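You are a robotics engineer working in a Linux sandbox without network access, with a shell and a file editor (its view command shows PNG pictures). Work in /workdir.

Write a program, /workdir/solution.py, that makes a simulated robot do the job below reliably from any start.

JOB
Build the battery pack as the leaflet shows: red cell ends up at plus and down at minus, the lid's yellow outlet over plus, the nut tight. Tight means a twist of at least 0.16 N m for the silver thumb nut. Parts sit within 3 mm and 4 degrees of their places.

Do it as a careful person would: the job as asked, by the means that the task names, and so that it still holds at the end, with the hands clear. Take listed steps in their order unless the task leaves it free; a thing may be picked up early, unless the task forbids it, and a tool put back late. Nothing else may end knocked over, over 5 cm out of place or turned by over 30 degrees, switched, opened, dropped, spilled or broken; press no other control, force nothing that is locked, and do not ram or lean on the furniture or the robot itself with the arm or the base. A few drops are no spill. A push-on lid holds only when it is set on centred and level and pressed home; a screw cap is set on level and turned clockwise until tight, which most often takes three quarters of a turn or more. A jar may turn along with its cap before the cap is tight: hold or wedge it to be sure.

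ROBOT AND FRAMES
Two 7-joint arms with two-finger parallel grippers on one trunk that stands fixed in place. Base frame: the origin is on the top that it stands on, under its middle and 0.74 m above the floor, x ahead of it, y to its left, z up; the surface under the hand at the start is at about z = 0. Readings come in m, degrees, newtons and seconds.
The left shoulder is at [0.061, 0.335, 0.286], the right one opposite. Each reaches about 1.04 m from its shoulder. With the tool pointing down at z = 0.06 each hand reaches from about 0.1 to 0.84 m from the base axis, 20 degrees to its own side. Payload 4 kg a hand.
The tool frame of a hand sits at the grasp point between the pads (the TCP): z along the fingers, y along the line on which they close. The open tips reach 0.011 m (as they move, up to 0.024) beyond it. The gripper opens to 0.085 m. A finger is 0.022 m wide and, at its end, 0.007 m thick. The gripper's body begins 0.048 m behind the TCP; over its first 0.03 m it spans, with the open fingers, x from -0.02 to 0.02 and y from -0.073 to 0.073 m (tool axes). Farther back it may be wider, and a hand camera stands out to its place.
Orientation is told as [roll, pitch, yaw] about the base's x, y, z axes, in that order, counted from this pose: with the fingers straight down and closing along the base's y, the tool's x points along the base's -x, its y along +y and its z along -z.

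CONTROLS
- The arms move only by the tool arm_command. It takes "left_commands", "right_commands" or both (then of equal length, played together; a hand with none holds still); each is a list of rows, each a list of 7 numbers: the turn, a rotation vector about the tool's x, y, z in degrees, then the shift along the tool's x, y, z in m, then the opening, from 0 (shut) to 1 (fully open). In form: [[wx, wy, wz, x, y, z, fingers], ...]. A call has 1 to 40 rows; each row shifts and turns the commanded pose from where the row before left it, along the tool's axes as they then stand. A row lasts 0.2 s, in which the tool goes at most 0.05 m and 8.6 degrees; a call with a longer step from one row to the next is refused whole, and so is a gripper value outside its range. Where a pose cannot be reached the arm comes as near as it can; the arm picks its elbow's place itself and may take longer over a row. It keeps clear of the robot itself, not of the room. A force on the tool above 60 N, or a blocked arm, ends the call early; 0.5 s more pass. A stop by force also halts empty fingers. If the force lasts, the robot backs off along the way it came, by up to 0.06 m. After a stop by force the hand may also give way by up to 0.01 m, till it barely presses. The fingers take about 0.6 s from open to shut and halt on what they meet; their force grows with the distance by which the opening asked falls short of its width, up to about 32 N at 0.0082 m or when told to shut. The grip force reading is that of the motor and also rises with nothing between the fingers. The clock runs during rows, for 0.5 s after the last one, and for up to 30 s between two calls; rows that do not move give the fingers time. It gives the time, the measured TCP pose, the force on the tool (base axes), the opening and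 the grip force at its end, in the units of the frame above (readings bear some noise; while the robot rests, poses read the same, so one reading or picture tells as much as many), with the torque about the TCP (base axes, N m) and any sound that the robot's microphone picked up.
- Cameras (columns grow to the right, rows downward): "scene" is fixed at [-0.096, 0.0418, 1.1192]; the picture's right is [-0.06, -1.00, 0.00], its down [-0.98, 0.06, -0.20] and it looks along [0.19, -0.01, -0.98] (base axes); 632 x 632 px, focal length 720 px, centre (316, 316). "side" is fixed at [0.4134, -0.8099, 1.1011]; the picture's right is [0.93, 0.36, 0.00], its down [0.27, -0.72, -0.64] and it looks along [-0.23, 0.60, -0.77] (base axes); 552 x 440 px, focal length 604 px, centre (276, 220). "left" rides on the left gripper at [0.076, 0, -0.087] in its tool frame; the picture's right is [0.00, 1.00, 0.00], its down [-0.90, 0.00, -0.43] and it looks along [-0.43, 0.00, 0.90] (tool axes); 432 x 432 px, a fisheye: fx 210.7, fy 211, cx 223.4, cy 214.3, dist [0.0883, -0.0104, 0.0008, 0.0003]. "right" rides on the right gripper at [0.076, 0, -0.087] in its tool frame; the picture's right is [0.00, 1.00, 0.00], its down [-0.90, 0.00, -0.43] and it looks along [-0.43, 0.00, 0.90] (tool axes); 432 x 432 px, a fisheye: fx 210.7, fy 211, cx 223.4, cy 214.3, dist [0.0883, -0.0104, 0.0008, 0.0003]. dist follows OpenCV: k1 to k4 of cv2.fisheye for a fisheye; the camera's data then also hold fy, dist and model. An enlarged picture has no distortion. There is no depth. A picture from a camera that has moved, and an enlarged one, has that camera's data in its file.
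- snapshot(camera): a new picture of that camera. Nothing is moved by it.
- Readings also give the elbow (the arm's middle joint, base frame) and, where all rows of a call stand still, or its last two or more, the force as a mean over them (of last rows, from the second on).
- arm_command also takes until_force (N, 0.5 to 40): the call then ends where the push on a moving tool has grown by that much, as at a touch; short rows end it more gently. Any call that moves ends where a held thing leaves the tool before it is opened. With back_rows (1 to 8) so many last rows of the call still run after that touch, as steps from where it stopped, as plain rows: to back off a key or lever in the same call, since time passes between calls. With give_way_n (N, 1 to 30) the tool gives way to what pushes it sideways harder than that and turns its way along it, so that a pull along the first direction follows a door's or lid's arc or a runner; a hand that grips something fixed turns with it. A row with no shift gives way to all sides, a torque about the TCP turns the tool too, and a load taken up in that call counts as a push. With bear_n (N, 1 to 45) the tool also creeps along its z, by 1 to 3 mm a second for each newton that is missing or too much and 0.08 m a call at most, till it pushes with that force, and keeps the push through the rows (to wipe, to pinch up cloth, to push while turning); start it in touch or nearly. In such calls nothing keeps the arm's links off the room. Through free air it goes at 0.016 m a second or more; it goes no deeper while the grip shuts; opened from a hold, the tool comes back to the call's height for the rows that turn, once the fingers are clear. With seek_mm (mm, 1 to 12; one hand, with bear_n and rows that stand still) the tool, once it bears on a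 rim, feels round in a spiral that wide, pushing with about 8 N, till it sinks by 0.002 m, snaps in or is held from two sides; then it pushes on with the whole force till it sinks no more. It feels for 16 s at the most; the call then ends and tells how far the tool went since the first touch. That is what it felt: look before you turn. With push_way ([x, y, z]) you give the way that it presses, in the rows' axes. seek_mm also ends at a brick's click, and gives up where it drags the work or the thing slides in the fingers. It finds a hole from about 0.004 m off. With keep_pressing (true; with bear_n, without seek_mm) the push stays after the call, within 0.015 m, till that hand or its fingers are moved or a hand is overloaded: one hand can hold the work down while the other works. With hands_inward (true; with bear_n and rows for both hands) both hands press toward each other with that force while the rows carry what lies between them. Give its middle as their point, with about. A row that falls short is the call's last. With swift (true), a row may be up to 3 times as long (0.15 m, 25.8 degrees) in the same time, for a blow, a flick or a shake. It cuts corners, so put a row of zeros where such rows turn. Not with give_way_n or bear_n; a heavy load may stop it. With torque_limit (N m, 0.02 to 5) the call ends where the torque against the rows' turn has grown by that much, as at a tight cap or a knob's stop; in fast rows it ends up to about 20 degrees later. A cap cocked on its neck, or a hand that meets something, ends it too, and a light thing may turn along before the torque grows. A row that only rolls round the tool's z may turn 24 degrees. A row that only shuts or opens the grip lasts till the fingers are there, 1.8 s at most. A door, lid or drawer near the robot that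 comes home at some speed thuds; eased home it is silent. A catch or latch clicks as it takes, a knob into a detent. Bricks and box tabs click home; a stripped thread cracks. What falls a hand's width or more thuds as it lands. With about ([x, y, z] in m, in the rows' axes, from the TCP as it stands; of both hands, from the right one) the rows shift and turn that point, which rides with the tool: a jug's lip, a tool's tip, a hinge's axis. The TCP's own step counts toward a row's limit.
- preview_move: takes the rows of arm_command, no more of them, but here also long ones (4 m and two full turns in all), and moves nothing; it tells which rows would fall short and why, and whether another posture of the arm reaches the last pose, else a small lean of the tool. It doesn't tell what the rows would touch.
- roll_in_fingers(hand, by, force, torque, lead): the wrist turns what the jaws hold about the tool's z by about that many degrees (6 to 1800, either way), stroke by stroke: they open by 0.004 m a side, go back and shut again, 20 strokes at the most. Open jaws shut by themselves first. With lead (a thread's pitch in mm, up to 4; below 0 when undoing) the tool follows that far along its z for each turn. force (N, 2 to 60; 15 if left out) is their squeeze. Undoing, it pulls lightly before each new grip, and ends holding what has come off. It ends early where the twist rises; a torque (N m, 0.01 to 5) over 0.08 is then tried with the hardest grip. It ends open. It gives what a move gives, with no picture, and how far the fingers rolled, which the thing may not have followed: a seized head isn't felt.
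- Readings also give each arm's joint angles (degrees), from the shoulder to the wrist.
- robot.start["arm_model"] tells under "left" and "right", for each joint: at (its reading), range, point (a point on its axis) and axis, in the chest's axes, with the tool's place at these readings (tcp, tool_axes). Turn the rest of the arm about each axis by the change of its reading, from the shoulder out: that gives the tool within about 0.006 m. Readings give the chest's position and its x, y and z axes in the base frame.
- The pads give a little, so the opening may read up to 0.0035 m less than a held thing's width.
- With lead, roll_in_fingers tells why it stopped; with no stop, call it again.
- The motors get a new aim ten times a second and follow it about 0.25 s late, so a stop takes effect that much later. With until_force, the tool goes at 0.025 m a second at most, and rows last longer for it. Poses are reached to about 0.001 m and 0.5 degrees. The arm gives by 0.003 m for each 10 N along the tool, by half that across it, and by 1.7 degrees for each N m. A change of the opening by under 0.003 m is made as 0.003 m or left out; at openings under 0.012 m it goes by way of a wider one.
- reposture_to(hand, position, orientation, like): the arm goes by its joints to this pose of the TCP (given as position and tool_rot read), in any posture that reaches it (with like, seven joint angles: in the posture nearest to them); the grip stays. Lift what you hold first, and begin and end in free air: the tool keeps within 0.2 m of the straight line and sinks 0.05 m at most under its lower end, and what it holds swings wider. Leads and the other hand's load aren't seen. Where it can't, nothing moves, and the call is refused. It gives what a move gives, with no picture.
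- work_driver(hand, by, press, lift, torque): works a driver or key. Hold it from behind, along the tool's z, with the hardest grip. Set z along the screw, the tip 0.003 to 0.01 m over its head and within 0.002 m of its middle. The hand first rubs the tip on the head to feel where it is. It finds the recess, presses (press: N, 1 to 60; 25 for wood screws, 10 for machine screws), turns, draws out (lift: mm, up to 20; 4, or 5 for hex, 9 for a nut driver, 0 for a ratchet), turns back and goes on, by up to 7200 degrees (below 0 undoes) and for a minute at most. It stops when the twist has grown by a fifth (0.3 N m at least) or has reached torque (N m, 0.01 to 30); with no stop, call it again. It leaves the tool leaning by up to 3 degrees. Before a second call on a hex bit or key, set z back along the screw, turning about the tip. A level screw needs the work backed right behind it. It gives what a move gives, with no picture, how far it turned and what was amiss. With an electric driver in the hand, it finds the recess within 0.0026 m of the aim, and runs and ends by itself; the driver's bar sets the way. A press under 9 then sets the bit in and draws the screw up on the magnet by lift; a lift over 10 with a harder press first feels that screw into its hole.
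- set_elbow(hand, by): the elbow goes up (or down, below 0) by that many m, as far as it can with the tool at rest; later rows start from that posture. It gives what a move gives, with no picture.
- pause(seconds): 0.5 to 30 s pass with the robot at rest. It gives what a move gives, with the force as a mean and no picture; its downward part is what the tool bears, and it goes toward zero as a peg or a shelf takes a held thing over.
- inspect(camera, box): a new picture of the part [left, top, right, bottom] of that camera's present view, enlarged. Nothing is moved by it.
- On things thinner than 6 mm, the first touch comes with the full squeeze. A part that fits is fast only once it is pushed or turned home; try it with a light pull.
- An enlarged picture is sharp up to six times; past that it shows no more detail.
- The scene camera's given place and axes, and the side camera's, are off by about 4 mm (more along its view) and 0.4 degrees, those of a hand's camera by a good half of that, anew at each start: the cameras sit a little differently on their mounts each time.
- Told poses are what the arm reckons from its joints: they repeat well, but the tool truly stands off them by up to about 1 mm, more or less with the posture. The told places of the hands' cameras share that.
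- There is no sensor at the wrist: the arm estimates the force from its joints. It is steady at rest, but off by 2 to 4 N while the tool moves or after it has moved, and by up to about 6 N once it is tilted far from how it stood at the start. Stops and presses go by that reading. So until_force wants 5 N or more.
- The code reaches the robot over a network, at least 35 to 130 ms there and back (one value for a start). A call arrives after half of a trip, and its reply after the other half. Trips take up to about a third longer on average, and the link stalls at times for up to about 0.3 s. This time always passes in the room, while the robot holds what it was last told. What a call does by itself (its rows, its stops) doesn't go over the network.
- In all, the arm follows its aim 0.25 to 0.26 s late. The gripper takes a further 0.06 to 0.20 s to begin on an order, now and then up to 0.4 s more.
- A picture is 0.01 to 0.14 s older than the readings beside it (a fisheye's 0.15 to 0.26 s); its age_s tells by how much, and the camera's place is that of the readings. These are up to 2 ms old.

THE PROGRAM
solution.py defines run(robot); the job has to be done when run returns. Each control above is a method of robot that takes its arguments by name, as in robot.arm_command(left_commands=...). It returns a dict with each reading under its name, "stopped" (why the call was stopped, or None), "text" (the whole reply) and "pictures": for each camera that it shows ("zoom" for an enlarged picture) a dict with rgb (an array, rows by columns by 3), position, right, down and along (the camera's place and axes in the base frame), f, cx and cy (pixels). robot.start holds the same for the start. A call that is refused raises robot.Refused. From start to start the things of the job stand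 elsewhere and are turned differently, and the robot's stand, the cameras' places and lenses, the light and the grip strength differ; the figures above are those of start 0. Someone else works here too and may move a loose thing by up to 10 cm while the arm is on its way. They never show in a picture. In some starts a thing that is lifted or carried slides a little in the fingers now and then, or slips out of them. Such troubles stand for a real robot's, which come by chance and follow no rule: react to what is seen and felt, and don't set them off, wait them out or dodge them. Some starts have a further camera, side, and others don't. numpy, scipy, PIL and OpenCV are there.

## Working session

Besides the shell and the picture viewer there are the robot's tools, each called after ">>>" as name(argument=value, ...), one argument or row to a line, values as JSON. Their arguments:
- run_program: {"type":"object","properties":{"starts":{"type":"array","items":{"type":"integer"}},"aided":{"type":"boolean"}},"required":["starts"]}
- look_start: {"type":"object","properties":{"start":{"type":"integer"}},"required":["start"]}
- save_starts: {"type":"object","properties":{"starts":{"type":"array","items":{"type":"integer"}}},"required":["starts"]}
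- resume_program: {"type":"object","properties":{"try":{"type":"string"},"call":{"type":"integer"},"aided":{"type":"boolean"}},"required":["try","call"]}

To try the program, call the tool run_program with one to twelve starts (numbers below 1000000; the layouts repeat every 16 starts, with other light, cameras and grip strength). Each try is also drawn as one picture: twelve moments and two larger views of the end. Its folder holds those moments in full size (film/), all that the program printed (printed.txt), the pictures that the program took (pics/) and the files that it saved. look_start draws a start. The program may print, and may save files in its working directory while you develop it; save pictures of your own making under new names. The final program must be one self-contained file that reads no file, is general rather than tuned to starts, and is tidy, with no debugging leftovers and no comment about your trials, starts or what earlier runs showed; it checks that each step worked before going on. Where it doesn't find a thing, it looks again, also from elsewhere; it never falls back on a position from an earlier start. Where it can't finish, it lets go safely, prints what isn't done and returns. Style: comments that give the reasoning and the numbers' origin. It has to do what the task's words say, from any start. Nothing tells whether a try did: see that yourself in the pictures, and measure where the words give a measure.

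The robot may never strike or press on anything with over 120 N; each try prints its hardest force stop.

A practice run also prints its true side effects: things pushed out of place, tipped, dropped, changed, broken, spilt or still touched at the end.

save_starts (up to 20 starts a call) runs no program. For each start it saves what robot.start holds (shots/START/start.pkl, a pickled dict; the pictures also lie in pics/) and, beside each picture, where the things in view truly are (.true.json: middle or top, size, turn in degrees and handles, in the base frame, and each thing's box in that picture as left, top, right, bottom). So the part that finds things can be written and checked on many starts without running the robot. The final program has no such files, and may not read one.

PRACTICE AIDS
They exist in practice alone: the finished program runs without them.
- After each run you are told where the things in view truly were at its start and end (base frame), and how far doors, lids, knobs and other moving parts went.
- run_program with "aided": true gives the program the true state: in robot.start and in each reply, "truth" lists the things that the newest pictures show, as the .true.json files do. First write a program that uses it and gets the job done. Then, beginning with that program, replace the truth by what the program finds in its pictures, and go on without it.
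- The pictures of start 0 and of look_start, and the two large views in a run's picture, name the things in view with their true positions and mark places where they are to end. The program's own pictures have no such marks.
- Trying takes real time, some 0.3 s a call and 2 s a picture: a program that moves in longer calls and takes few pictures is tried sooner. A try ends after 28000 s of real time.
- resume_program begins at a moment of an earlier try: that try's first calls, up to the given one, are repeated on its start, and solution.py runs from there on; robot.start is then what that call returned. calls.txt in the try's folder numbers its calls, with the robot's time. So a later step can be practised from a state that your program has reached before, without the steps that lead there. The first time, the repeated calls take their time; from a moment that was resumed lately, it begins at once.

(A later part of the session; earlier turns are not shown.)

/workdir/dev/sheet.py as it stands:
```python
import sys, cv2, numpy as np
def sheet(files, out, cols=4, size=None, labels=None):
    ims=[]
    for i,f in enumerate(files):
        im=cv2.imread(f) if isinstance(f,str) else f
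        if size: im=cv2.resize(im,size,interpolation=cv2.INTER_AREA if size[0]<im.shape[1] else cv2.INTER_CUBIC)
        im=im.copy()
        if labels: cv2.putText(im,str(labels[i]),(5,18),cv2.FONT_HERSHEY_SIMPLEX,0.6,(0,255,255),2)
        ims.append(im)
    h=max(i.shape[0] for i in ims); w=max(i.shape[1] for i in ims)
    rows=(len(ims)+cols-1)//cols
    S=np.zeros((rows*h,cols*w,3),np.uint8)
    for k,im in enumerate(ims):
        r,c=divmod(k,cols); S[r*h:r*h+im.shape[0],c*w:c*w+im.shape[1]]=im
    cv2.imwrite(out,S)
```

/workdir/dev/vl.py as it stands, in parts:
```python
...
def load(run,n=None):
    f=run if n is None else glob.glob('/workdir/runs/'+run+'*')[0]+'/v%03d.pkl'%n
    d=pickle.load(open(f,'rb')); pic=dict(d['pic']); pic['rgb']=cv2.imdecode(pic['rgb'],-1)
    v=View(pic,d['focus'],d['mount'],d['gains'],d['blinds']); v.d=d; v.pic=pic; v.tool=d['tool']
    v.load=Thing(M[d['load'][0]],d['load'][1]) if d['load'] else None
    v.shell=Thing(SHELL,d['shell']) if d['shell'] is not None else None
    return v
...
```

>>> run_program(
  starts=[3,8,9,14,4,11],
  aided=true,
)

```text
start 3: the program ran to its end; ended at 199 s after 1248 calls; force stops 0; side effects: none; picture: runs/017_start3/film.png
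truly, at the start (base frame, m): 
truly, at the end (base frame, m): 
Setback: the right arm was stopped: stopped in row 35 (right hand): the arm was blocked (hand on the other arm); the commanded pose is now the measured one
Setback: the left arm did not reach its goal
Setback: no cell can be taken
Setback: the pack could not be looked at
Setback: the pack could not be looked at
Setback: the pack could not be looked at
Setback: the pack could not be looked at
Setback: the pack could not be looked at
Setback: the pack could not be looked at
Setback: the pack could not be looked at
Setback: the pack could not be looked at
Setback: the pack could not be looked at
Setback: the pack could not be looked at
Setback: the pack could not be looked at
Setback: the pack could not be looked at
Setback: the pack could not be looked at
Setback: the pack could not be looked at
Setback: the pack could not be looked at
Setback: the pack could not be looked at
Setback: the pack could not be looked at
Setback: the pack could not be looked at
Setback: the pack could not be looked at
Setback: the pack could not be looked at
Setback: the pack could not be looked at
Setback: the pack could not be looked at
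Setback: the pack could not be looked at
Setback: the pack could not be looked at
Setback: the pack could not be looked at
Setback: the pack could not be looked at
Setback: the pack could not be looked at
Setback: the pack could not be looked at
Setback: the pack could not be looked at
Setback: the pack could not be looked at
Setback: the pack could not be looked at
Setback: the pack could not be looked at
Setback: the pack could not be looked at
Setback: the pack could not be looked at
Setback: the pack could not be looked at
Setback: the pack could not be looked at
Not done: 4 x cell not in place; 1 x spacer not in place; 1 x lid not in place; 1 x nut not in place; the nut not tightened

start 8: the program ran to its end; ended at 1566 s after 1240 calls; force stops 6, the hardest at 67 N; side effects: none; picture: runs/017_start8/film.png
truly, at the start (base frame, m): green cell middle [0.471, -0.35, 0.035], turned -18.0 degrees; green cell middle [0.334, -0.261, 0.041], turned 90.0 degrees; green cell middle [0.426, -0.4, 0.035], turned 128.0 degrees; green cell middle [0.334, -0.399, 0.041], turned 90.0 degrees; blue cell spacer middle [0.231, -0.709, 0.006], turned -74.0 degrees; black contact lid middle [0.413, -0.727, 0.011], turned -149.0 degrees; silver thumb nut middle [0.249, -0.337, 0.008], turned 29.0 degrees; leaflet middle [0.611, -0.564, 0.133], turned -90.0 degrees; leaflet middle [0.588, 0.09, 0.133], turned -90.0 degrees; white pack shell middle [0.299, -0.53, 0.049], turned -90.0 degrees; wound stator middle [0.279, -0.02, 0.016], turned -90.0 degrees; wooden cell rack middle [0.334, -0.33, 0.015], turned -90.0 degrees
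truly, at the end (base frame, m): green cell middle [0.299, -0.489, 0.043], turned 26.0 degrees; green cell middle [0.299, -0.513, 0.043], turned 7.0 degrees; green cell middle [0.299, -0.548, 0.043], turned 37.0 degrees; green cell middle [0.299, -0.572, 0.043], turned 68.0 degrees; blue cell spacer middle [0.231, -0.709, 0.006], turned -74.0 degrees; black contact lid middle [0.413, -0.727, 0.011], turned -149.0 degrees; silver thumb nut middle [0.249, -0.337, 0.008], turned 29.0 degrees; wound stator middle [0.279, -0.02, 0.016], turned -90.0 degrees; ball bearing middle [0.374, 0.41, 0.024], turned -90.0 degrees; gold shaft nut middle [0.374, 0.36, 0.028], turned 90.0 degrees; bearing peg board middle [0.374, 0.36, 0.013], turned -90.0 degrees; wooden cell rack middle [0.333, -0.33, 0.015], turned -90.0 degrees; ball bearing middle [0.374, 0.31, 0.024], turned -90.0 degrees; red motor bell middle [0.279, 0.3, 0.024], turned -70.0 degrees; leaflet middle [0.588, 0.09, 0.133], turned -90.0 degrees
 one
Setback: the left arm was stopped: stopped in row 8 (right hand): the arm was blocked (hand on the other arm); the commanded pose is now the measured one
Setback: the right arm was stopped: stopped in row 29 (right hand): the force on the tool passed its limit at 67 N (the readings are from after the stop); the commanded pose is now the measured one
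Setback: the left arm was stopped: stopped in row 11 (right hand): the arm was blocked (hand on the other arm); the commanded pose is now the measured one
Setback: the right arm did not reach its goal
Setback: the left arm was stopped: stopped in row 27 (right hand): the arm was blocked (hand on the other arm); the commanded pose is now the measured one
Setback: the right arm did not reach its goal
Setback: the left arm was stopped: stopped in row 31 (left hand): the arm was blocked (hand on the other arm); the commanded pose is now the measured one
Setback: the right arm did not reach its goal
Setback: the left arm was stopped: stopped in row 26 (left hand): the force on the tool passed its limit at 60 N (the readings are from after the stop); the commanded pose is now the measured one
Setback: the right arm did not reach its goal
Setback: the left arm was stopped: stopped in row 10 (right hand): the arm was blocked (hand on the other arm); the commanded pose is now the measured one
Setback: the right arm did not reach its goal
Setback: the left arm was stopped: stopped in row 26 (left hand): the force on the tool passed its limit at 60 N (the readings are from after the stop); the commanded pose is now the measured one
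Setback: the left arm was stopped: stopped in row 8 (right hand): the arm was blocked (hand on the other arm); the commanded pose is now the measured one
Setback: the right arm did not reach its goal
Setback: the left arm was stopped: stopped in row 31 (left hand): the arm was blocked (hand on the other arm); the commanded pose is now the measured one
Setback: the right arm did not reach its goal
Setback: the left arm was stopped: stopped in row 12 (right hand): the arm was blocked (hand on the other arm); the commanded pose is now the measured one
Setback: the right arm did not reach its goal
Setback: the left arm was stopped: stopped in row 31 (left hand): the arm was blocked (hand on the other arm); the commanded pose is now the measured one
Setback: the right arm did not reach its goal
Not done: 1 x spacer not in place; 1 x lid not in place; 1 x nut not in place; the nut not tightened

start 9: the program ran to its end; ended at 615 s after 359 calls; force stops 0; side effects: none; picture: runs/017_start9/film.png
truly, at the start (base frame, m): 
truly, at the end (base frame, m): green cell middle [0.249, -0.448, 0.043], turned -124.0 degrees; green cell middle [0.249, -0.412, 0.043], turned -58.0 degrees; green cell middle [0.249, -0.388, 0.043], turned -35.0 degrees; green cell middle [0.249, -0.472, 0.043], turned -26.0 degrees; blue cell spacer middle [0.249, -0.43, 0.062], turned -90.0 degrees; black contact lid middle [0.249, -0.43, 0.083], turned -90.0 degrees; silver thumb nut middle [0.249, -0.43, 0.094], turned -75.0 degrees; ball bearing middle [0.324, 0.51, 0.024], turned -90.0 degrees; gold shaft nut middle [0.324, 0.46, 0.028], turned 90.0 degrees; wooden cell rack middle [0.238, -0.202, 0.015], turned -96.0 degrees; bearing peg board middle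 [0.324, 0.46, 0.013], turned -90.0 degrees; ball bearing middle [0.324, 0.41, 0.024], turned -90.0 degrees; red motor bell middle [0.229, 0.4, 0.024], turned -70.0 degrees; wound stator middle [0.229, 0.08, 0.016], turned -90.0 degrees; spring clamp middle [0.531, 0.739, 0.013], turned 125.0 degrees
Setback: the lid slipped out of the fingers
Setback: the nut slipped out of the fingers
The pack is built and the nut is tight.

start 14: the program ran to its end; ended at 479 s after 285 calls; force stops 0; side effects: none; picture: runs/017_start14/film.png
truly, at the start (base frame, m): green cell middle [0.298, -0.371, 0.035], turned -147.0 degrees; green cell middle [0.242, -0.295, 0.041], turned 88.0 degrees; green cell middle [0.311, -0.5, 0.035], turned -155.0 degrees; green cell middle [0.237, -0.433, 0.041], turned 88.0 degrees; blue cell spacer middle [0.069, -0.738, 0.006], turned -113.0 degrees; black contact lid middle [0.325, -0.704, 0.011], turned -73.0 degrees; silver thumb nut middle [0.275, -0.569, 0.008], turned -132.0 degrees; leaflet middle [0.488, 0.04, 0.133], turned -90.0 degrees; leaflet middle [0.509, -0.596, 0.133], turned -92.0 degrees; white pack shell middle [0.199, -0.58, 0.049], turned -90.0 degrees; wooden cell rack middle [0.24, -0.364, 0.015], turned -92.0 degrees
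truly, at the end (base frame, m): green cell middle [0.2, -0.597, 0.043], turned 132.0 degrees; green cell middle [0.199, -0.622, 0.043], turned -13.0 degrees; green cell middle [0.2, -0.538, 0.043], turned 144.0 degrees; green cell middle [0.2, -0.562, 0.043], turned 33.0 degrees; blue cell spacer middle [0.199, -0.58, 0.062], turned -90.0 degrees; black contact lid middle [0.2, -0.58, 0.083], turned -90.0 degrees; silver thumb nut middle [0.199, -0.58, 0.094], turned 169.0 degrees; wound stator middle [0.179, -0.07, 0.016], turned -90.0 degrees; leaflet middle [0.488, 0.04, 0.133], turned -90.0 degrees; spring clamp middle [0.481, 0.589, 0.013], turned 125.0 degrees; ball bearing middle [0.274, 0.36, 0.024], turned -90.0 degrees; gold shaft nut middle [0.274, 0.31, 0.028], turned 90.0 degrees; wooden cell rack middle [0.24, -0.364, 0.015], turned -92.0 degrees; bearing peg board middle [0.274, 0.31, 0.013], turned -90.0 degrees
The pack is built and the nut is tight.

start 4: the program ran to its end; ended at 792 s after 454 calls; force stops 0; side effects: none; picture: runs/017_start4/film.png
truly, at the start (base frame, m): green cell middle [0.36, 0.192, 0.035], turned 87.0 degrees; green cell middle [0.284, 0.239, 0.041], turned 90.0 degrees; green cell middle [0.321, 0.021, 0.035], turned 57.0 degrees; green cell middle [0.284, 0.101, 0.041], turned 90.0 degrees; blue cell spacer middle [0.112, -0.154, 0.006], turned -103.0 degrees; black contact lid middle [0.405, -0.234, 0.011], turned 106.0 degrees; silver thumb nut middle [0.104, 0.027, 0.008], turned -7.0 degrees; leaflet middle [0.502, 0.066, 0.133], turned -94.0 degrees; wooden cell rack middle [0.284, 0.17, 0.015], turned -90.0 degrees; white pack shell middle [0.249, -0.03, 0.049], turned -90.0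 degrees; wound stator middle [0.229, 0.48, 0.016], turned -90.0 degrees
truly, at the end (base frame, m): green cell middle [0.249, 0.012, 0.043], turned 110.0 degrees; green cell middle [0.249, -0.013, 0.043], turned 90.0 degrees; green cell middle [0.249, -0.048, 0.043], turned 98.0 degrees; green cell middle [0.249, -0.072, 0.043], turned 130.0 degrees; blue cell spacer middle [0.249, -0.03, 0.062], turned -90.0 degrees; black contact lid middle [0.249, -0.03, 0.083], turned -90.0 degrees; silver thumb nut middle [0.249, -0.03, 0.094], turned -53.0 degrees; wound stator middle [0.229, 0.48, 0.016], turned -90.0 degrees; leaflet middle [0.537, 0.59, 0.133], turned -90.0 degrees; ball bearing middle [0.324, 0.81, 0.024], turned -90.0 degrees; red motor bell middle [0.229, 0.8, 0.024], turned -70.0 degrees
Setback: the cell slipped out of the fingers
Setback: the spacer is no longer where it was
Setback: the lid slipped out of the fingers
Setback: the nut slipped out of the fingers
The pack is built and the nut is tight.

start 11: the program ran to its end; ended at 1670 s after 975 calls; force stops 0; side effects: none; picture: runs/017_start11/film.png
truly, at the start (base frame, m): green cell middle [0.313, 0.113, 0.035], turned 171.0 degrees; green cell middle [0.394, 0.216, 0.041], turned 93.0 degrees; green cell middle [0.172, -0.027, 0.035], turned -66.0 degrees; green cell middle [0.402, 0.078, 0.041], turned 93.0 degrees; blue cell spacer middle [0.168, -0.15, 0.006], turned -101.0 degrees; black contact lid middle [0.41, -0.164, 0.011], turned -155.0 degrees; silver thumb nut middle [0.111, 0.006, 0.008], turned 87.0 degrees; wooden cell rack middle [0.398, 0.147, 0.015], turned -87.0 degrees; leaflet middle [0.608, -0.011, 0.133], turned -85.0 degrees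; white pack shell middle [0.299, -0.08, 0.049], turned -90.0 degrees
truly, at the end (base frame, m): green cell middle [0.3, -0.098, 0.043], turned -163.0 degrees; green cell middle [0.3, -0.122, 0.043], turned 151.0 degrees; green cell middle [0.299, -0.038, 0.043], turned 39.0 degrees; green cell middle [0.3, -0.063, 0.043], turned 173.0 degrees; blue cell spacer middle [0.3, -0.08, 0.062], turned -90.0 degrees; black contact lid middle [0.3, -0.08, 0.083], turned -90.0 degrees; silver thumb nut middle [0.299, -0.08, 0.094], turned 12.0 degrees; wound stator middle [0.279, 0.43, 0.016], turned -90.0 degrees; red motor bell middle [0.279, 0.75, 0.024], turned -70.0 degrees; ball bearing middle [0.374, 0.76, 0.024], turned -90.0 degrees; leaflet middle [0.587, 0.54, 0.133], turned -90.0 degrees; gold shaft nut middle [0.374, 0.81, 0.028], turned 90.0 degrees; bearing peg board middle [0.374, 0.81, 0.013], turned -90.0 degrees; ball bearing middle [0.374, 0.86, 0.024], turned -90.0 degrees
Setback: the cell slipped out of the fingers
Setback: the cell slipped out of the fingers
Setback: the cell slipped out of the fingers
Setback: the left arm did not reach its goal
The pack is built and the nut is tight.
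```

```bash
cd /workdir; head -40 runs/017_start3/log.txt | cut -c1-260; echo; grep -n -m1 -B14 -A14 "SETBACK" runs/017_start8/log.txt | cut -c1-260
```

```text
[  0.0 c0 r  0] STEP filled [] loose 
[  0.0 c3 r  3]   stop: row 35 (right hand): the arm was blocked (hand on  [0.3168, -0.1366, 0.3563] F [-0.3, -0.4, -0.4] T [-0.2, -0.02, 0.13] w 0.0851
[  0.0 c3 r  3]   text: stops so far: 1
[  8.5 c3 r  3] SETBACK the right arm was stopped: stopped in row 35 (right hand): the arm was blocked (hand on the other arm); the commanded pose is now the measured one
[  8.5 c3 r  3] STEP filled [] loose 
[  8.5 c5 r  6]   text: stops so far: 1
[ 16.2 c5 r  6] SETBACK the left arm did not reach its goal
[ 16.2 c5 r  6] STEP filled [] loose 
[ 16.2 c7 r  7]   text: stops so far: 1
[ 18.4 c9 r  9]   text: stops so far: 1
[ 25.9 c10 r  9]   text: stops so far: 1
[ 27.3 c13 r 11]   text: stops so far: 1
[ 31.7 c16 r 13]   text: stops so far: 1
[ 36.1 c19 r 14]   text: stops so far: 1
[ 39.7 c20 r 15] calibrated right shell m1.00 [ 198.6 -580.1   34. ] up[0. 0. 1.] b90.0 mount [ 0.2 -1.6  0.1] [-0.17 -0.15 -0.06] gains [1.01 1.   0.98] lead [-0.88, 0.0, -0.85, 0.0] 
[ 39.7 c20 r 15] STEP filled [] loose 
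[ 39.7 c22 r 17]   text: stops so far: 1
[ 45.4 c23 r 22]  note v6 c0.86(290,-507,34) s0.94(60,-642,5) l0.65(293,-600,6) 
[ 45.4 c25 r 24]   text: stops so far: 1
[ 53.5 c26 r 26]  note v7 c0.81(298,-510,35) 
[ 53.5 c26 r 26]  refined v7 cell m0.81 [ 298.4 -510.8   35.1] up[0. 0. 1.] b-29.6 
[ 53.5 c27 r 27]   preview: right hand would fall short: row 18, 19, 20, 22, 23, 24, 25 (row 18: joint 1 at its end (1 is at the shoulder); short by 0.012 m and 5.0 degrees; another posture of the a
[ 53.5 c28 r 27]   preview: right hand would fall short: row 18, 19, 21, 22, 23, 24 (row 18: joint 1 at its end (1 is at the shoulder); short by 0.023 m and 8.0 degrees; another posture of the arm r
[ 53.5 c29 r 27]   preview: right hand would fall short: row 20, 21, 22, 23, 25, 26, 27, 28 (row 20: joint 1 at its end (1 is at the shoulder); short by 0.005 m and 3.0 degrees; another posture of t
[ 53.5 c30 r 28]   preview: right hand would fall short: row 19, 20, 22, 23, 24, 25 (row 19: joint 1 at its end (1 is at the shoulder); short by 0.018 m and 4.0 degrees; another posture of the arm r
[ 53.5 c31 r 28]   preview: right hand would fall short: row 24, 25, 26, 27, 29, 30, 31, 32 (row 24: joint 1 at its end (1 is at the shoulder); short by 0.012 m and 8.0 degrees; another posture of t
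[ 53.5 c32 r 28]   preview: right hand would fall short: row 21, 22, 24, 25, 26, 27 (row 21: joint 1 at its end (1 is at the shoulder); short by 0.018 m and 2.0 degrees; another posture of the arm r
[ 53.5 c33 r 28]   preview: right hand would fall short: row 27, 28, 29, 30, 31, 33, 34, 35, 36 (row 27: joint 1 at its end (1 is at the shoulder); short by 0.007 m and 5.0 degrees; another posture 
[ 53.5 c34 r 28]   preview: right hand would fall short: row 23, 24, 26, 27, 28, 29 (row 23: joint 1 at its end (1 is at the shoulder); short by 0.018 m and 0.0 degrees; another posture of the arm r
[ 53.5 c35 r 29]   preview: right hand would fall short: row 30, 31, 32, 33, 34, 35, 37, 38, 39, 40 (row 30: joint 1 at its end (1 is at the shoulder); short by 0.004 m and 3.0 degrees; another post
[ 53.5 c36 r 29]   preview: right hand would fall short: row 25, 26, 28, 29, 30, 31 (row 25: joint 1 at its end (1 is at the shoulder); short by 0.018 m and 2.0 degrees; another posture of the arm r
[ 53.5 c37 r 29]   preview: right hand would fall short: row 31, 32, 33, 34, 35, 36, 37, 38, 39, 40 (row 31: joint 1 at its end (1 is at the shoulder); short by 0.005 m and 4.0 degrees; another post
[ 53.5 c38 r 29]   preview: right hand would fall short: row 27, 28, 30, 31, 32, 33 (row 27: joint 1 at its end (1 is at the shoulder); short by 0.018 m and 4.0 degrees; another posture of the arm r
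[ 53.5 c39 r 30]   preview: right hand would fall short: row 32, 33, 34, 35, 36, 37, 38, 39, 40 (row 32: joint 1 at its end (1 is at the shoulder); short by 0.015 m and 16.0 degrees; another posture
[ 53.5 c40 r 30]   preview: right hand would fall short: row 30, 31, 33, 34, 35, 36 (row 30: joint 1 at its end (1 is at the shoulder); short by 0.023 m and 7.0 degrees; another posture of the arm r
[ 53.5 c41 r 30]   preview: right hand would fall short: row 23, 24, 25 (row 23: joint 1 at its end (1 is at the shoulder); short by 0.018 m and 0.0 degrees; another posture of the arm reaches the l
[ 53.5 c42 r 30]   preview: right hand would fall short: row 22, 23, 24 (row 22: joint 1 at its end (1 is at the shoulder); short by 0.018 m and 1.0 degrees; another posture of the arm reaches the l
[ 53.5 c43 r 30]   preview: right hand would fall short: row 26, 27, 28 (row 26: joint 1 at its end (1 is at the shoulder); short by 0.018 m and 0.0 degrees; another posture of the arm reaches the l
[ 53.5 c44 r 30]   preview: right hand would fall short: row 22, 23, 24 (row 22: joint 1 at its end (1 is at the shoulder); short by 0.018 m and 0.0 degrees; another posture of the arm reaches the l
[ 53.5 c45 r 31]   preview: right hand would fall short: row 30, 31, 32 (row 30: joint 1 at its end (1 is at the shoulder); short by 0.021 m and 0.0 degrees; another posture of the arm reaches the l

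1-[  0.0 c0 r  0] STEP filled [] loose 
2:[  8.0 c3 r  3] SETBACK the right arm did not reach its goal
3-[  8.0 c3 r  3] STEP filled [] loose 
4-[ 22.5 c7 r  7] SETBACK the right arm did not reach its goal
5-[ 23.9 c8 r  8] STEP filled [] loose 
6-[ 38.8 c20 r 15] calibrated right shell m1.00 [ 298.2 -529.8   34. ] up[0. 0. 1.] b90.3 mount [ 0.8 -1.7  0.7] [-0.08 -0.03 -0.03] gains [1.01 1.   0.97] lead [0.81, 0.0, 0.84, 0.0] | true [0.299, -0.53, 0.049] tilt 0 yaw -90.0
7-[ 38.8 c20 r 15] STEP filled [] loose 
8-[ 44.2 c23 r 22]  note v6 c0.88(428,-396,34) s0.93(231,-708,5) l0.76(415,-726,6) 
9-[ 52.6 c26 r 25]  note v7 c0.85(425,-398,35) c0.80(470,-348,35) 
10-[ 52.6 c26 r 25]  refined v7 cell m0.85 [ 425.9 -398.8   35.1] up[0. 0. 1.] b-13.1 | true [0.426, -0.4, 0.035] tilt 0 yaw 128.0
11-[ 52.6 c27 r 26] PLAN right cell left=0 pick yaw -178 lean 0 tw 12 z 62.4 -> [ 298.3 -547.3   43. ] yaw 90 lean 0 tw -48
12-[ 67.2 c36 r 31]  picked w 0.0208 N 42.3 q [-147.4  -32.6 -112.4  110.7  -34.7   60.6   52.1]
13-[ 71.5 c39 r 34]  held v9 cell m0.72 d[ 0.6  0.1 -0. ] turn[ 0.1 -0.   0. ] [ 251.8 -566.6  142.8] | true [0.252, -0.568, 0.143] tilt 0 yaw 36.0
14-[ 74.0 c42 r 37]   stop: row 11 (right hand): the force 's line, as far alo [0.299, -0.5468, 0.0702] F [0.4, 0.5, 1.3] T [0.06, 0.03, -0.16] w 0.0208
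15-[ 79.0 c42 r 37]  set_in True off [0.6 0.  0.1]
16-[ 86.2 c48 r 40]  seat v10 cell h=0.5 m0.79 | true [0.298, -0.548, 0.043] tilt 0 yaw 36.0
```

View /workdir/runs/017_start3/film.png

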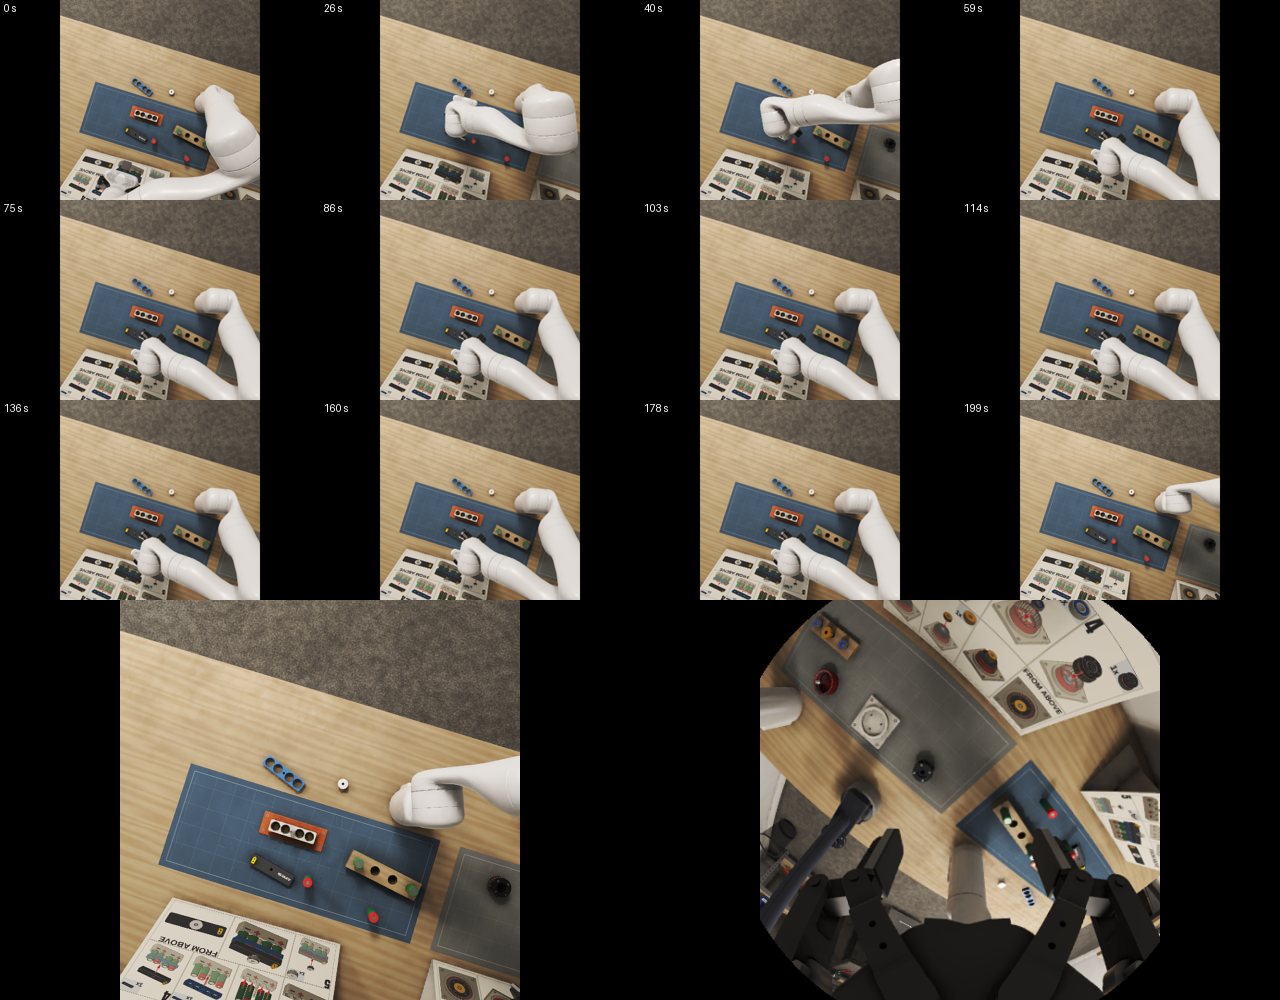

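```bash
cd /workdir; cat > dev/q3.py <<'E'
from vl import *
for s in list(range(16))+[19,24,35,40,56,25,41,30,46,62]:
    f='/workdir/shots/%d/start.pkl'%s
    try: st=pickle.load(open(f,'rb'))
    except Exception as e: continue
    print(s, *[ '%s %s %s q%s'%(h[0], st[h+'_position'], np.round(st[h+'_tool_rot']).astype(int), np.round(st[h+'_joint angles']).astype(int)) for h in ('right','left')])
st=pickle.load(open('/workdir/shots/3/start.pkl','rb'))
for h in ('right','left'):
    for k,v in st['arm_model'][h].items(): print(h,k,v)
print(st['chest position'])
E
cd dev; python3 q3.py; cd ..; python3 - <<'E'
import pickle,glob,re
for run in ('017_start3','017_start8'):
  for f in sorted(glob.glob('runs/%s/state_*.pkl'%run), key=lambda f:int(re.findall(r'\d+',f)[-1]))[:8]:
    s=pickle.load(open(f,'rb'))['readings']; print(f, *[(s[h+'_position'], s[h+'_tool_rot'], s[h+'_joint angles'], s[h+'_elbow']) for h in ('right','left')], sep='\n   ')
E
```

```text
0 r [0.3767, 0.0026, 0.3199] [0 0 0] q[ 47  21   2  78   0  81 134] l [0.5388, 0.4651, 0.2885] [0 0 0] q[  15   33   55   76  -27   84 -142]
1 r [0.4309, -0.1615, 0.3331] [0 0 0] q[ -7  18 -42  85  12  82 144] l [0.4766, 0.2616, 0.2911] [0 0 0] q[-31  29 -63  88  26  79 146]
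2 r [0.4819, -0.2512, 0.2546] [0 0 0] q[-27  30 -57  92  26  73 145] l [0.4067, 0.2142, 0.3041] [0 0 0] q[-37  30 -84  96  30  82 129]
3 r [0.418, -0.5682, 0.3472] [0 0 0] q[ -13   17   28   81   -8   84 -138] l [0.3736, -0.0465, 0.3534] [0 0 0] q[ 53  25   5  66  -2  89 132]
4 r [0.4245, -0.1774, 0.3096] [0 0 0] q[-12  18 -46  91  13  77 144] l [0.4228, 0.1805, 0.2765] [0 0 0] q[ -5  17 -35  96  10  70 147]
5 r [0.4251, -0.1756, 0.3416] [0 0 0] q[-11  17 -46  86  12  83 145] l [0.4724, 0.2682, 0.3039] [0 0 0] q[-31  26 -59  88  22  80 150]
6 r [0.1719, -0.6619, 0.3562] [0 0 0] q[ -45    5   30   93   -2   83 -105] l [0.3754, -0.0282, 0.2514] [0 0 0] q[ 46  26  -3  84   2  70 130]
7 r [0.4516, -0.0859, 0.2693] [0 0 0] q[ 12  26 -30  84  13  74 137] l [0.4764, 0.3308, 0.2747] [0 0 0] q[  49   30   76   95  -30   79 -148]
8 r [0.4039, -0.5551, 0.3504] [0 0 0] q[ -12   14   28   84   -7   84 -140] l [0.4529, -0.0791, 0.3589] [0 0 0] q[ 49  38   8  44  -5  99 137]
9 r [0.4177, -0.5838, 0.2941] [0 0 0] q[ -21   19   20   87   -7   75 -138] l [0.5373, -0.079, 0.3195] [0 0 0] q[ 37  51 -15  26  12 104 136]
10 r [0.44, -0.1338, 0.3086] [0 0 0] q[  1  21 -38  85  13  78 141] l [0.4454, 0.3103, 0.3022] [0 0 0] q[-48  31 -81  93  31  83 144]
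11 r [0.4416, -0.3176, 0.2503] [0 0 0] q[-49  44 -91 101  45  83 131] l [0.4411, 0.1321, 0.3292] [0 0 0] q[  6  19 -30  82  10  81 143]
12 r [0.4464, -0.1081, 0.3129] [0 0 0] q[  8  22 -32  81  12  80 140] l [0.4309, 0.3315, 0.2607] [0 0 0] q[-53  35 -84 101  35  77 142]
13 r [0.441, -0.1318, 0.3381] [0 0 0] q[  0  21 -40  80  13  84 140] l [0.4205, 0.186, 0.3362] [0 0 0] q[ -9  14 -39  88   9  81 149]
14 r [0.4529, -0.528, 0.327] [0 0 0] q[   0   20   39   82  -13   82 -141] l [0.5403, -0.0537, 0.3014] [0 0 0] q[ 34  47 -15  38  11  96 137]
15 r [0.4423, -0.1251, 0.3003] [0 0 0] q[  4  21 -35  85  12  77 140] l [0.5151, 0.2719, 0.2854] [0 0 0] q[-19  27 -41  82  18  77 157]
19 r [0.409, -0.614, 0.3033] [0 0 0] q[ -30   20   13   83   -4   78 -136] l [0.4526, -0.0813, 0.3522] [0 0 0] q[ 50  38  10  45  -6  98 137]
24 r [0.3845, -0.4551, 0.3518] [0 0 0] q[   1    5   25   94   -2   82 -156] l [0.4529, -0.0804, 0.3226] [0 0 0] q[ 53  37  15  51  -9  92 139]
35 r [0.0644, -0.8018, 0.2671] [0 0 0] q[-80  24  15  84  -6  73 -85] l [0.3731, -0.0514, 0.2555] [0 0 0] q[ 39  29 -18  80   9  73 122]
40 r [0.4031, -0.5523, 0.3549] [0 0 0] q[ -11   14   30   83   -7   85 -140] l [0.3743, -0.037, 0.3526] [0 0 0] q[ 53  24   6  68  -2  88 133]
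56 r [0.3884, -0.492, 0.308] [0 0 0] q[   7   10   40   98   -6   75 -146] l [0.3765, -0.0157, 0.3469] [0 0 0] q[ 46  22  -2  72   1  86 132]
25 r [0.4336, -0.4544, 0.3369] [0 0 0] q[  22   15   54   89  -12   82 -148] l [0.374, -0.0402, 0.2801] [0 0 0] q[ 53  25   6  79  -2  76 133]
41 r [0.462, -0.567, 0.2532] [0 0 0] q[ -11   25   30   87  -13   71 -137] l [0.4523, -0.0843, 0.2568] [0 0 0] q[ 52  38  11  61  -7  81 138]
30 r [0.427, -0.4481, 0.2635] [0 0 0] q[  12   15   39  101  -10   68 -151] l [0.5436, -0.0009, 0.2955] [0 0 0] q[ 28  41 -16  50  10  90 140]
46 r [0.4433, -0.4882, 0.3519] [0 0 0] q[  10   16   45   83  -12   85 -145] l [0.5376, -0.0766, 0.3249] [0 0 0] q[ 41  50   4  25  -3 105 141]
62 r [0.1718, -0.6621, 0.3127] [0 0 0] q[ -43    6   33  100   -4   75 -104] l [0.3745, -0.0389, 0.2615] [0 0 0] q[ 38  27 -19  81   9  73 123]
right at [-13.39, 16.83, 28.53, 80.66, -7.94, 84.5, -138.42]
right range [[-175.0, 175.0], [-126.0, 126.0], [-175.0, 175.0], [2.0, 145.0], [-175.0, 175.0], [-117.0, 117.0], [-175.0, 175.0]]
right point [[0.06, -0.33, -0.1283], [0.0588, -0.3352, 0.0], [0.1165, -0.3555, 0.2014], [0.1799, -0.3649, 0.4019], [0.3391, -0.498, 0.3811], [0.418, -0.5679, 0.3709], [0.4181, -0.5679, 0.2035]]
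right axis [[0.0, 0.0, 1.0], [0.2315, 0.9728, 0.0], [-0.2817, 0.067, -0.9572], [0.6481, 0.7489, -0.1383], [-0.7438, 0.6615, 0.0957], [0.6645, 0.7473, -0.0008], [0.0005, 0.0006, 1.0]]
right slides [False, False, False, False, False, False, False]
right tcp [0.418, -0.568, 0.0614]
right tool_axes [[-1.0, 0.0011, 0.0005], [0.0011, 1.0, -0.0006], [-0.0005, -0.0006, -1.0]]
left at [52.96, 24.56, 4.88, 66.48, -1.97, 89.0, 131.48]
left range [[-175.0, 175.0], [-126.0, 126.0], [-175.0, 175.0], [2.0, 145.0], [-175.0, 175.0], [-117.0, 117.0], [-175.0, 175.0]]
left point [[0.06, 0.33, -0.1283], [0.0643, 0.3332, 0.0], [0.1221, 0.2673, 0.1914], [0.17, 0.1932, 0.3825], [0.3033, 0.033, 0.3788], [0.3734, -0.0465, 0.377], [0.3735, -0.0465, 0.2095]]
left axis [[0.0, 0.0, -1.0], [0.7982, 0.6024, 0.0], [0.2504, -0.3318, 0.9095], [0.7487, 0.6619, 0.0353], [0.6627, -0.7487, -0.0168], [0.7488, 0.6628, 0.001], [0.0012, 0.0002, -1.0]]
left slides [False, False, False, False, False, False, False]
left tcp [0.3736, -0.0465, 0.0675]
left tool_axes [[-1.0, -0.0005, -0.0012], [-0.0005, 1.0, 0.0002], [0.0012, 0.0002, -1.0]]
[0.0001, 0.0002, 0.2858]
runs/017_start3/state_0.pkl
   ([0.418, -0.5682, 0.3472], [0.0, 0.0, -0.1], [-13.4, 16.8, 28.5, 80.7, -7.9, 84.5, -138.4], [0.18, -0.3651, 0.688])
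   ([0.3736, -0.0465, 0.3534], [0.0, -0.1, 0.0], [53.0, 24.6, 4.9, 66.5, -2.0, 89.0, 131.5], [0.1701, 0.1931, 0.6678])
runs/017_start3/state_3.pkl
   ([0.3168, -0.1366, 0.3563], [-3.1, 4.1, -143.5], [21.8, -1.3, -11.4, 99.0, -3.7, 78.4, 3.9], [0.052, -0.3388, 0.706])
   ([0.3655, -0.0199, 0.3541], [-5.8, -0.9, 0.6], [49.4, 17.1, 4.1, 77.6, -4.6, 80.6, 134.5], [0.1451, 0.2388, 0.688])
runs/017_start3/state_5.pkl
   ([0.3167, -0.1369, 0.3558], [-1.4, 3.3, -142.2], [22.7, -0.7, -12.4, 98.4, -1.7, 79.1, 3.0], [0.056, -0.338, 0.707])
   ([0.2823, 0.592, 0.3145], [2.9, -2.2, -134.4], [-4.8, 9.4, 56.1, 98.9, -10.2, 79.0, 17.3], [0.1331, 0.344, 0.7])
runs/017_start3/state_20.pkl
   ([0.1902, -0.5781, 0.2033], [0.0, 0.3, -120.2], [-64.2, 4.5, -1.4, 123.3, -0.2, 52.4, 122.7], [0.0689, -0.362, 0.7052])
   ([0.298, 0.5672, 0.3562], [0.0, -0.5, -135.1], [3.7, 3.7, 53.0, 95.0, -3.0, 83.3, 4.7], [0.093, 0.3361, 0.7051])
runs/017_start8/state_0.pkl
   ([0.4039, -0.5551, 0.3504], [0.0, 0.2, 0.1], [-11.8, 14.2, 28.5, 83.5, -6.6, 84.2, -139.6], [0.162, -0.3579, 0.6928])
   ([0.4529, -0.0791, 0.3589], [0.0, 0.0, 0.0], [49.2, 37.5, 8.3, 43.6, -5.1, 99.1, 136.6], [0.2321, 0.1389, 0.6188])
runs/017_start8/state_3.pkl
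   ([0.3055, -0.114, 0.3653], [-6.2, 6.1, -143.0], [23.7, -2.3, -10.7, 98.6, -7.0, 77.9, 4.0], [0.046, -0.3421, 0.7058])
   ([0.4504, -0.0663, 0.3843], [-5.0, -4.3, -4.8], [48.1, 29.8, 7.0, 52.8, -4.8, 91.1, 142.4], [0.204, 0.1779, 0.6511])
runs/017_start8/state_8.pkl
   ([0.3428, -0.5451, 0.1803], [-7.0, 5.4, 37.0], [-11.7, 13.2, 23.0, 119.5, 3.3, 43.5, -111.1], [0.1561, -0.3561, 0.695])
   ([0.2972, 0.5672, 0.3557], [-0.1, 0.1, -135.1], [10.7, 3.3, 60.0, 95.7, -2.7, 82.6, 4.8], [0.0909, 0.333, 0.7059])
runs/017_start8/state_20.pkl
   ([0.3003, -0.5274, 0.2046], [0.0, 0.0, -90.9], [-57.6, 9.2, -20.4, 118.1, 4.0, 53.3, 124.1], [0.09, -0.3878, 0.7021])
   ([0.2972, 0.5672, 0.3557], [-0.1, 0.1, -135.1], [10.7, 3.3, 60.0, 95.7, -2.7, 82.6, 4.8], [0.0909, 0.333, 0.7059])
runs/017_start8/state_48.pkl
   ([0.2988, -0.5473, 0.119], [0.2, 0.0, 90.2], [-171.5, -49.8, -92.3, 123.3, -55.3, 67.6, 17.0], [0.3801, -0.2699, 0.553])
   ([0.2972, 0.5672, 0.3557], [-0.1, 0.1, -135.1], [10.6, 3.3, 60.0, 95.7, -2.7, 82.6, 4.8], [0.0909, 0.333, 0.7059])
runs/017_start8/state_76.pkl
   ([0.2979, -0.4879, 0.1191], [-0.3, 0.0, 90.4], [-160.2, -43.0, -93.2, 129.8, -52.0, 60.2, 8.6], [0.3302, -0.2201, 0.589])
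   ([0.2972, 0.5672, 0.3557], [-0.1, 0.1, -135.1], [10.6, 3.3, 59.9, 95.7, -2.7, 82.6, 4.8], [0.0909, 0.333, 0.7059])
runs/017_start8/state_112.pkl
   ([0.2983, -0.5122, 0.1188], [-0.2, 0.1, 90.3], [-165.0, -45.5, -93.0, 127.4, -53.4, 62.9, 12.4], [0.351, -0.239, 0.5761])
   ([0.2972, 0.5672, 0.3557], [-0.1, 0.1, -135.1], [10.6, 3.3, 59.9, 95.7, -2.7, 82.6, 4.7], [0.0909, 0.333, 0.7059])
runs/017_start8/state_312.pkl
   ([0.2814, -0.0683, 0.3549], [0.6, -5.0, -135.4], [-75.9, -24.8, -94.6, 87.7, -22.0, 94.4, 25.5], [0.0041, -0.156, 0.6651])
   ([0.1783, -0.0113, 0.3021], [-2.8, 4.3, 123.5], [57.6, 6.8, -18.5, 101.0, 6.6, 69.7, -21.7], [0.0902, 0.2929, 0.704])
```

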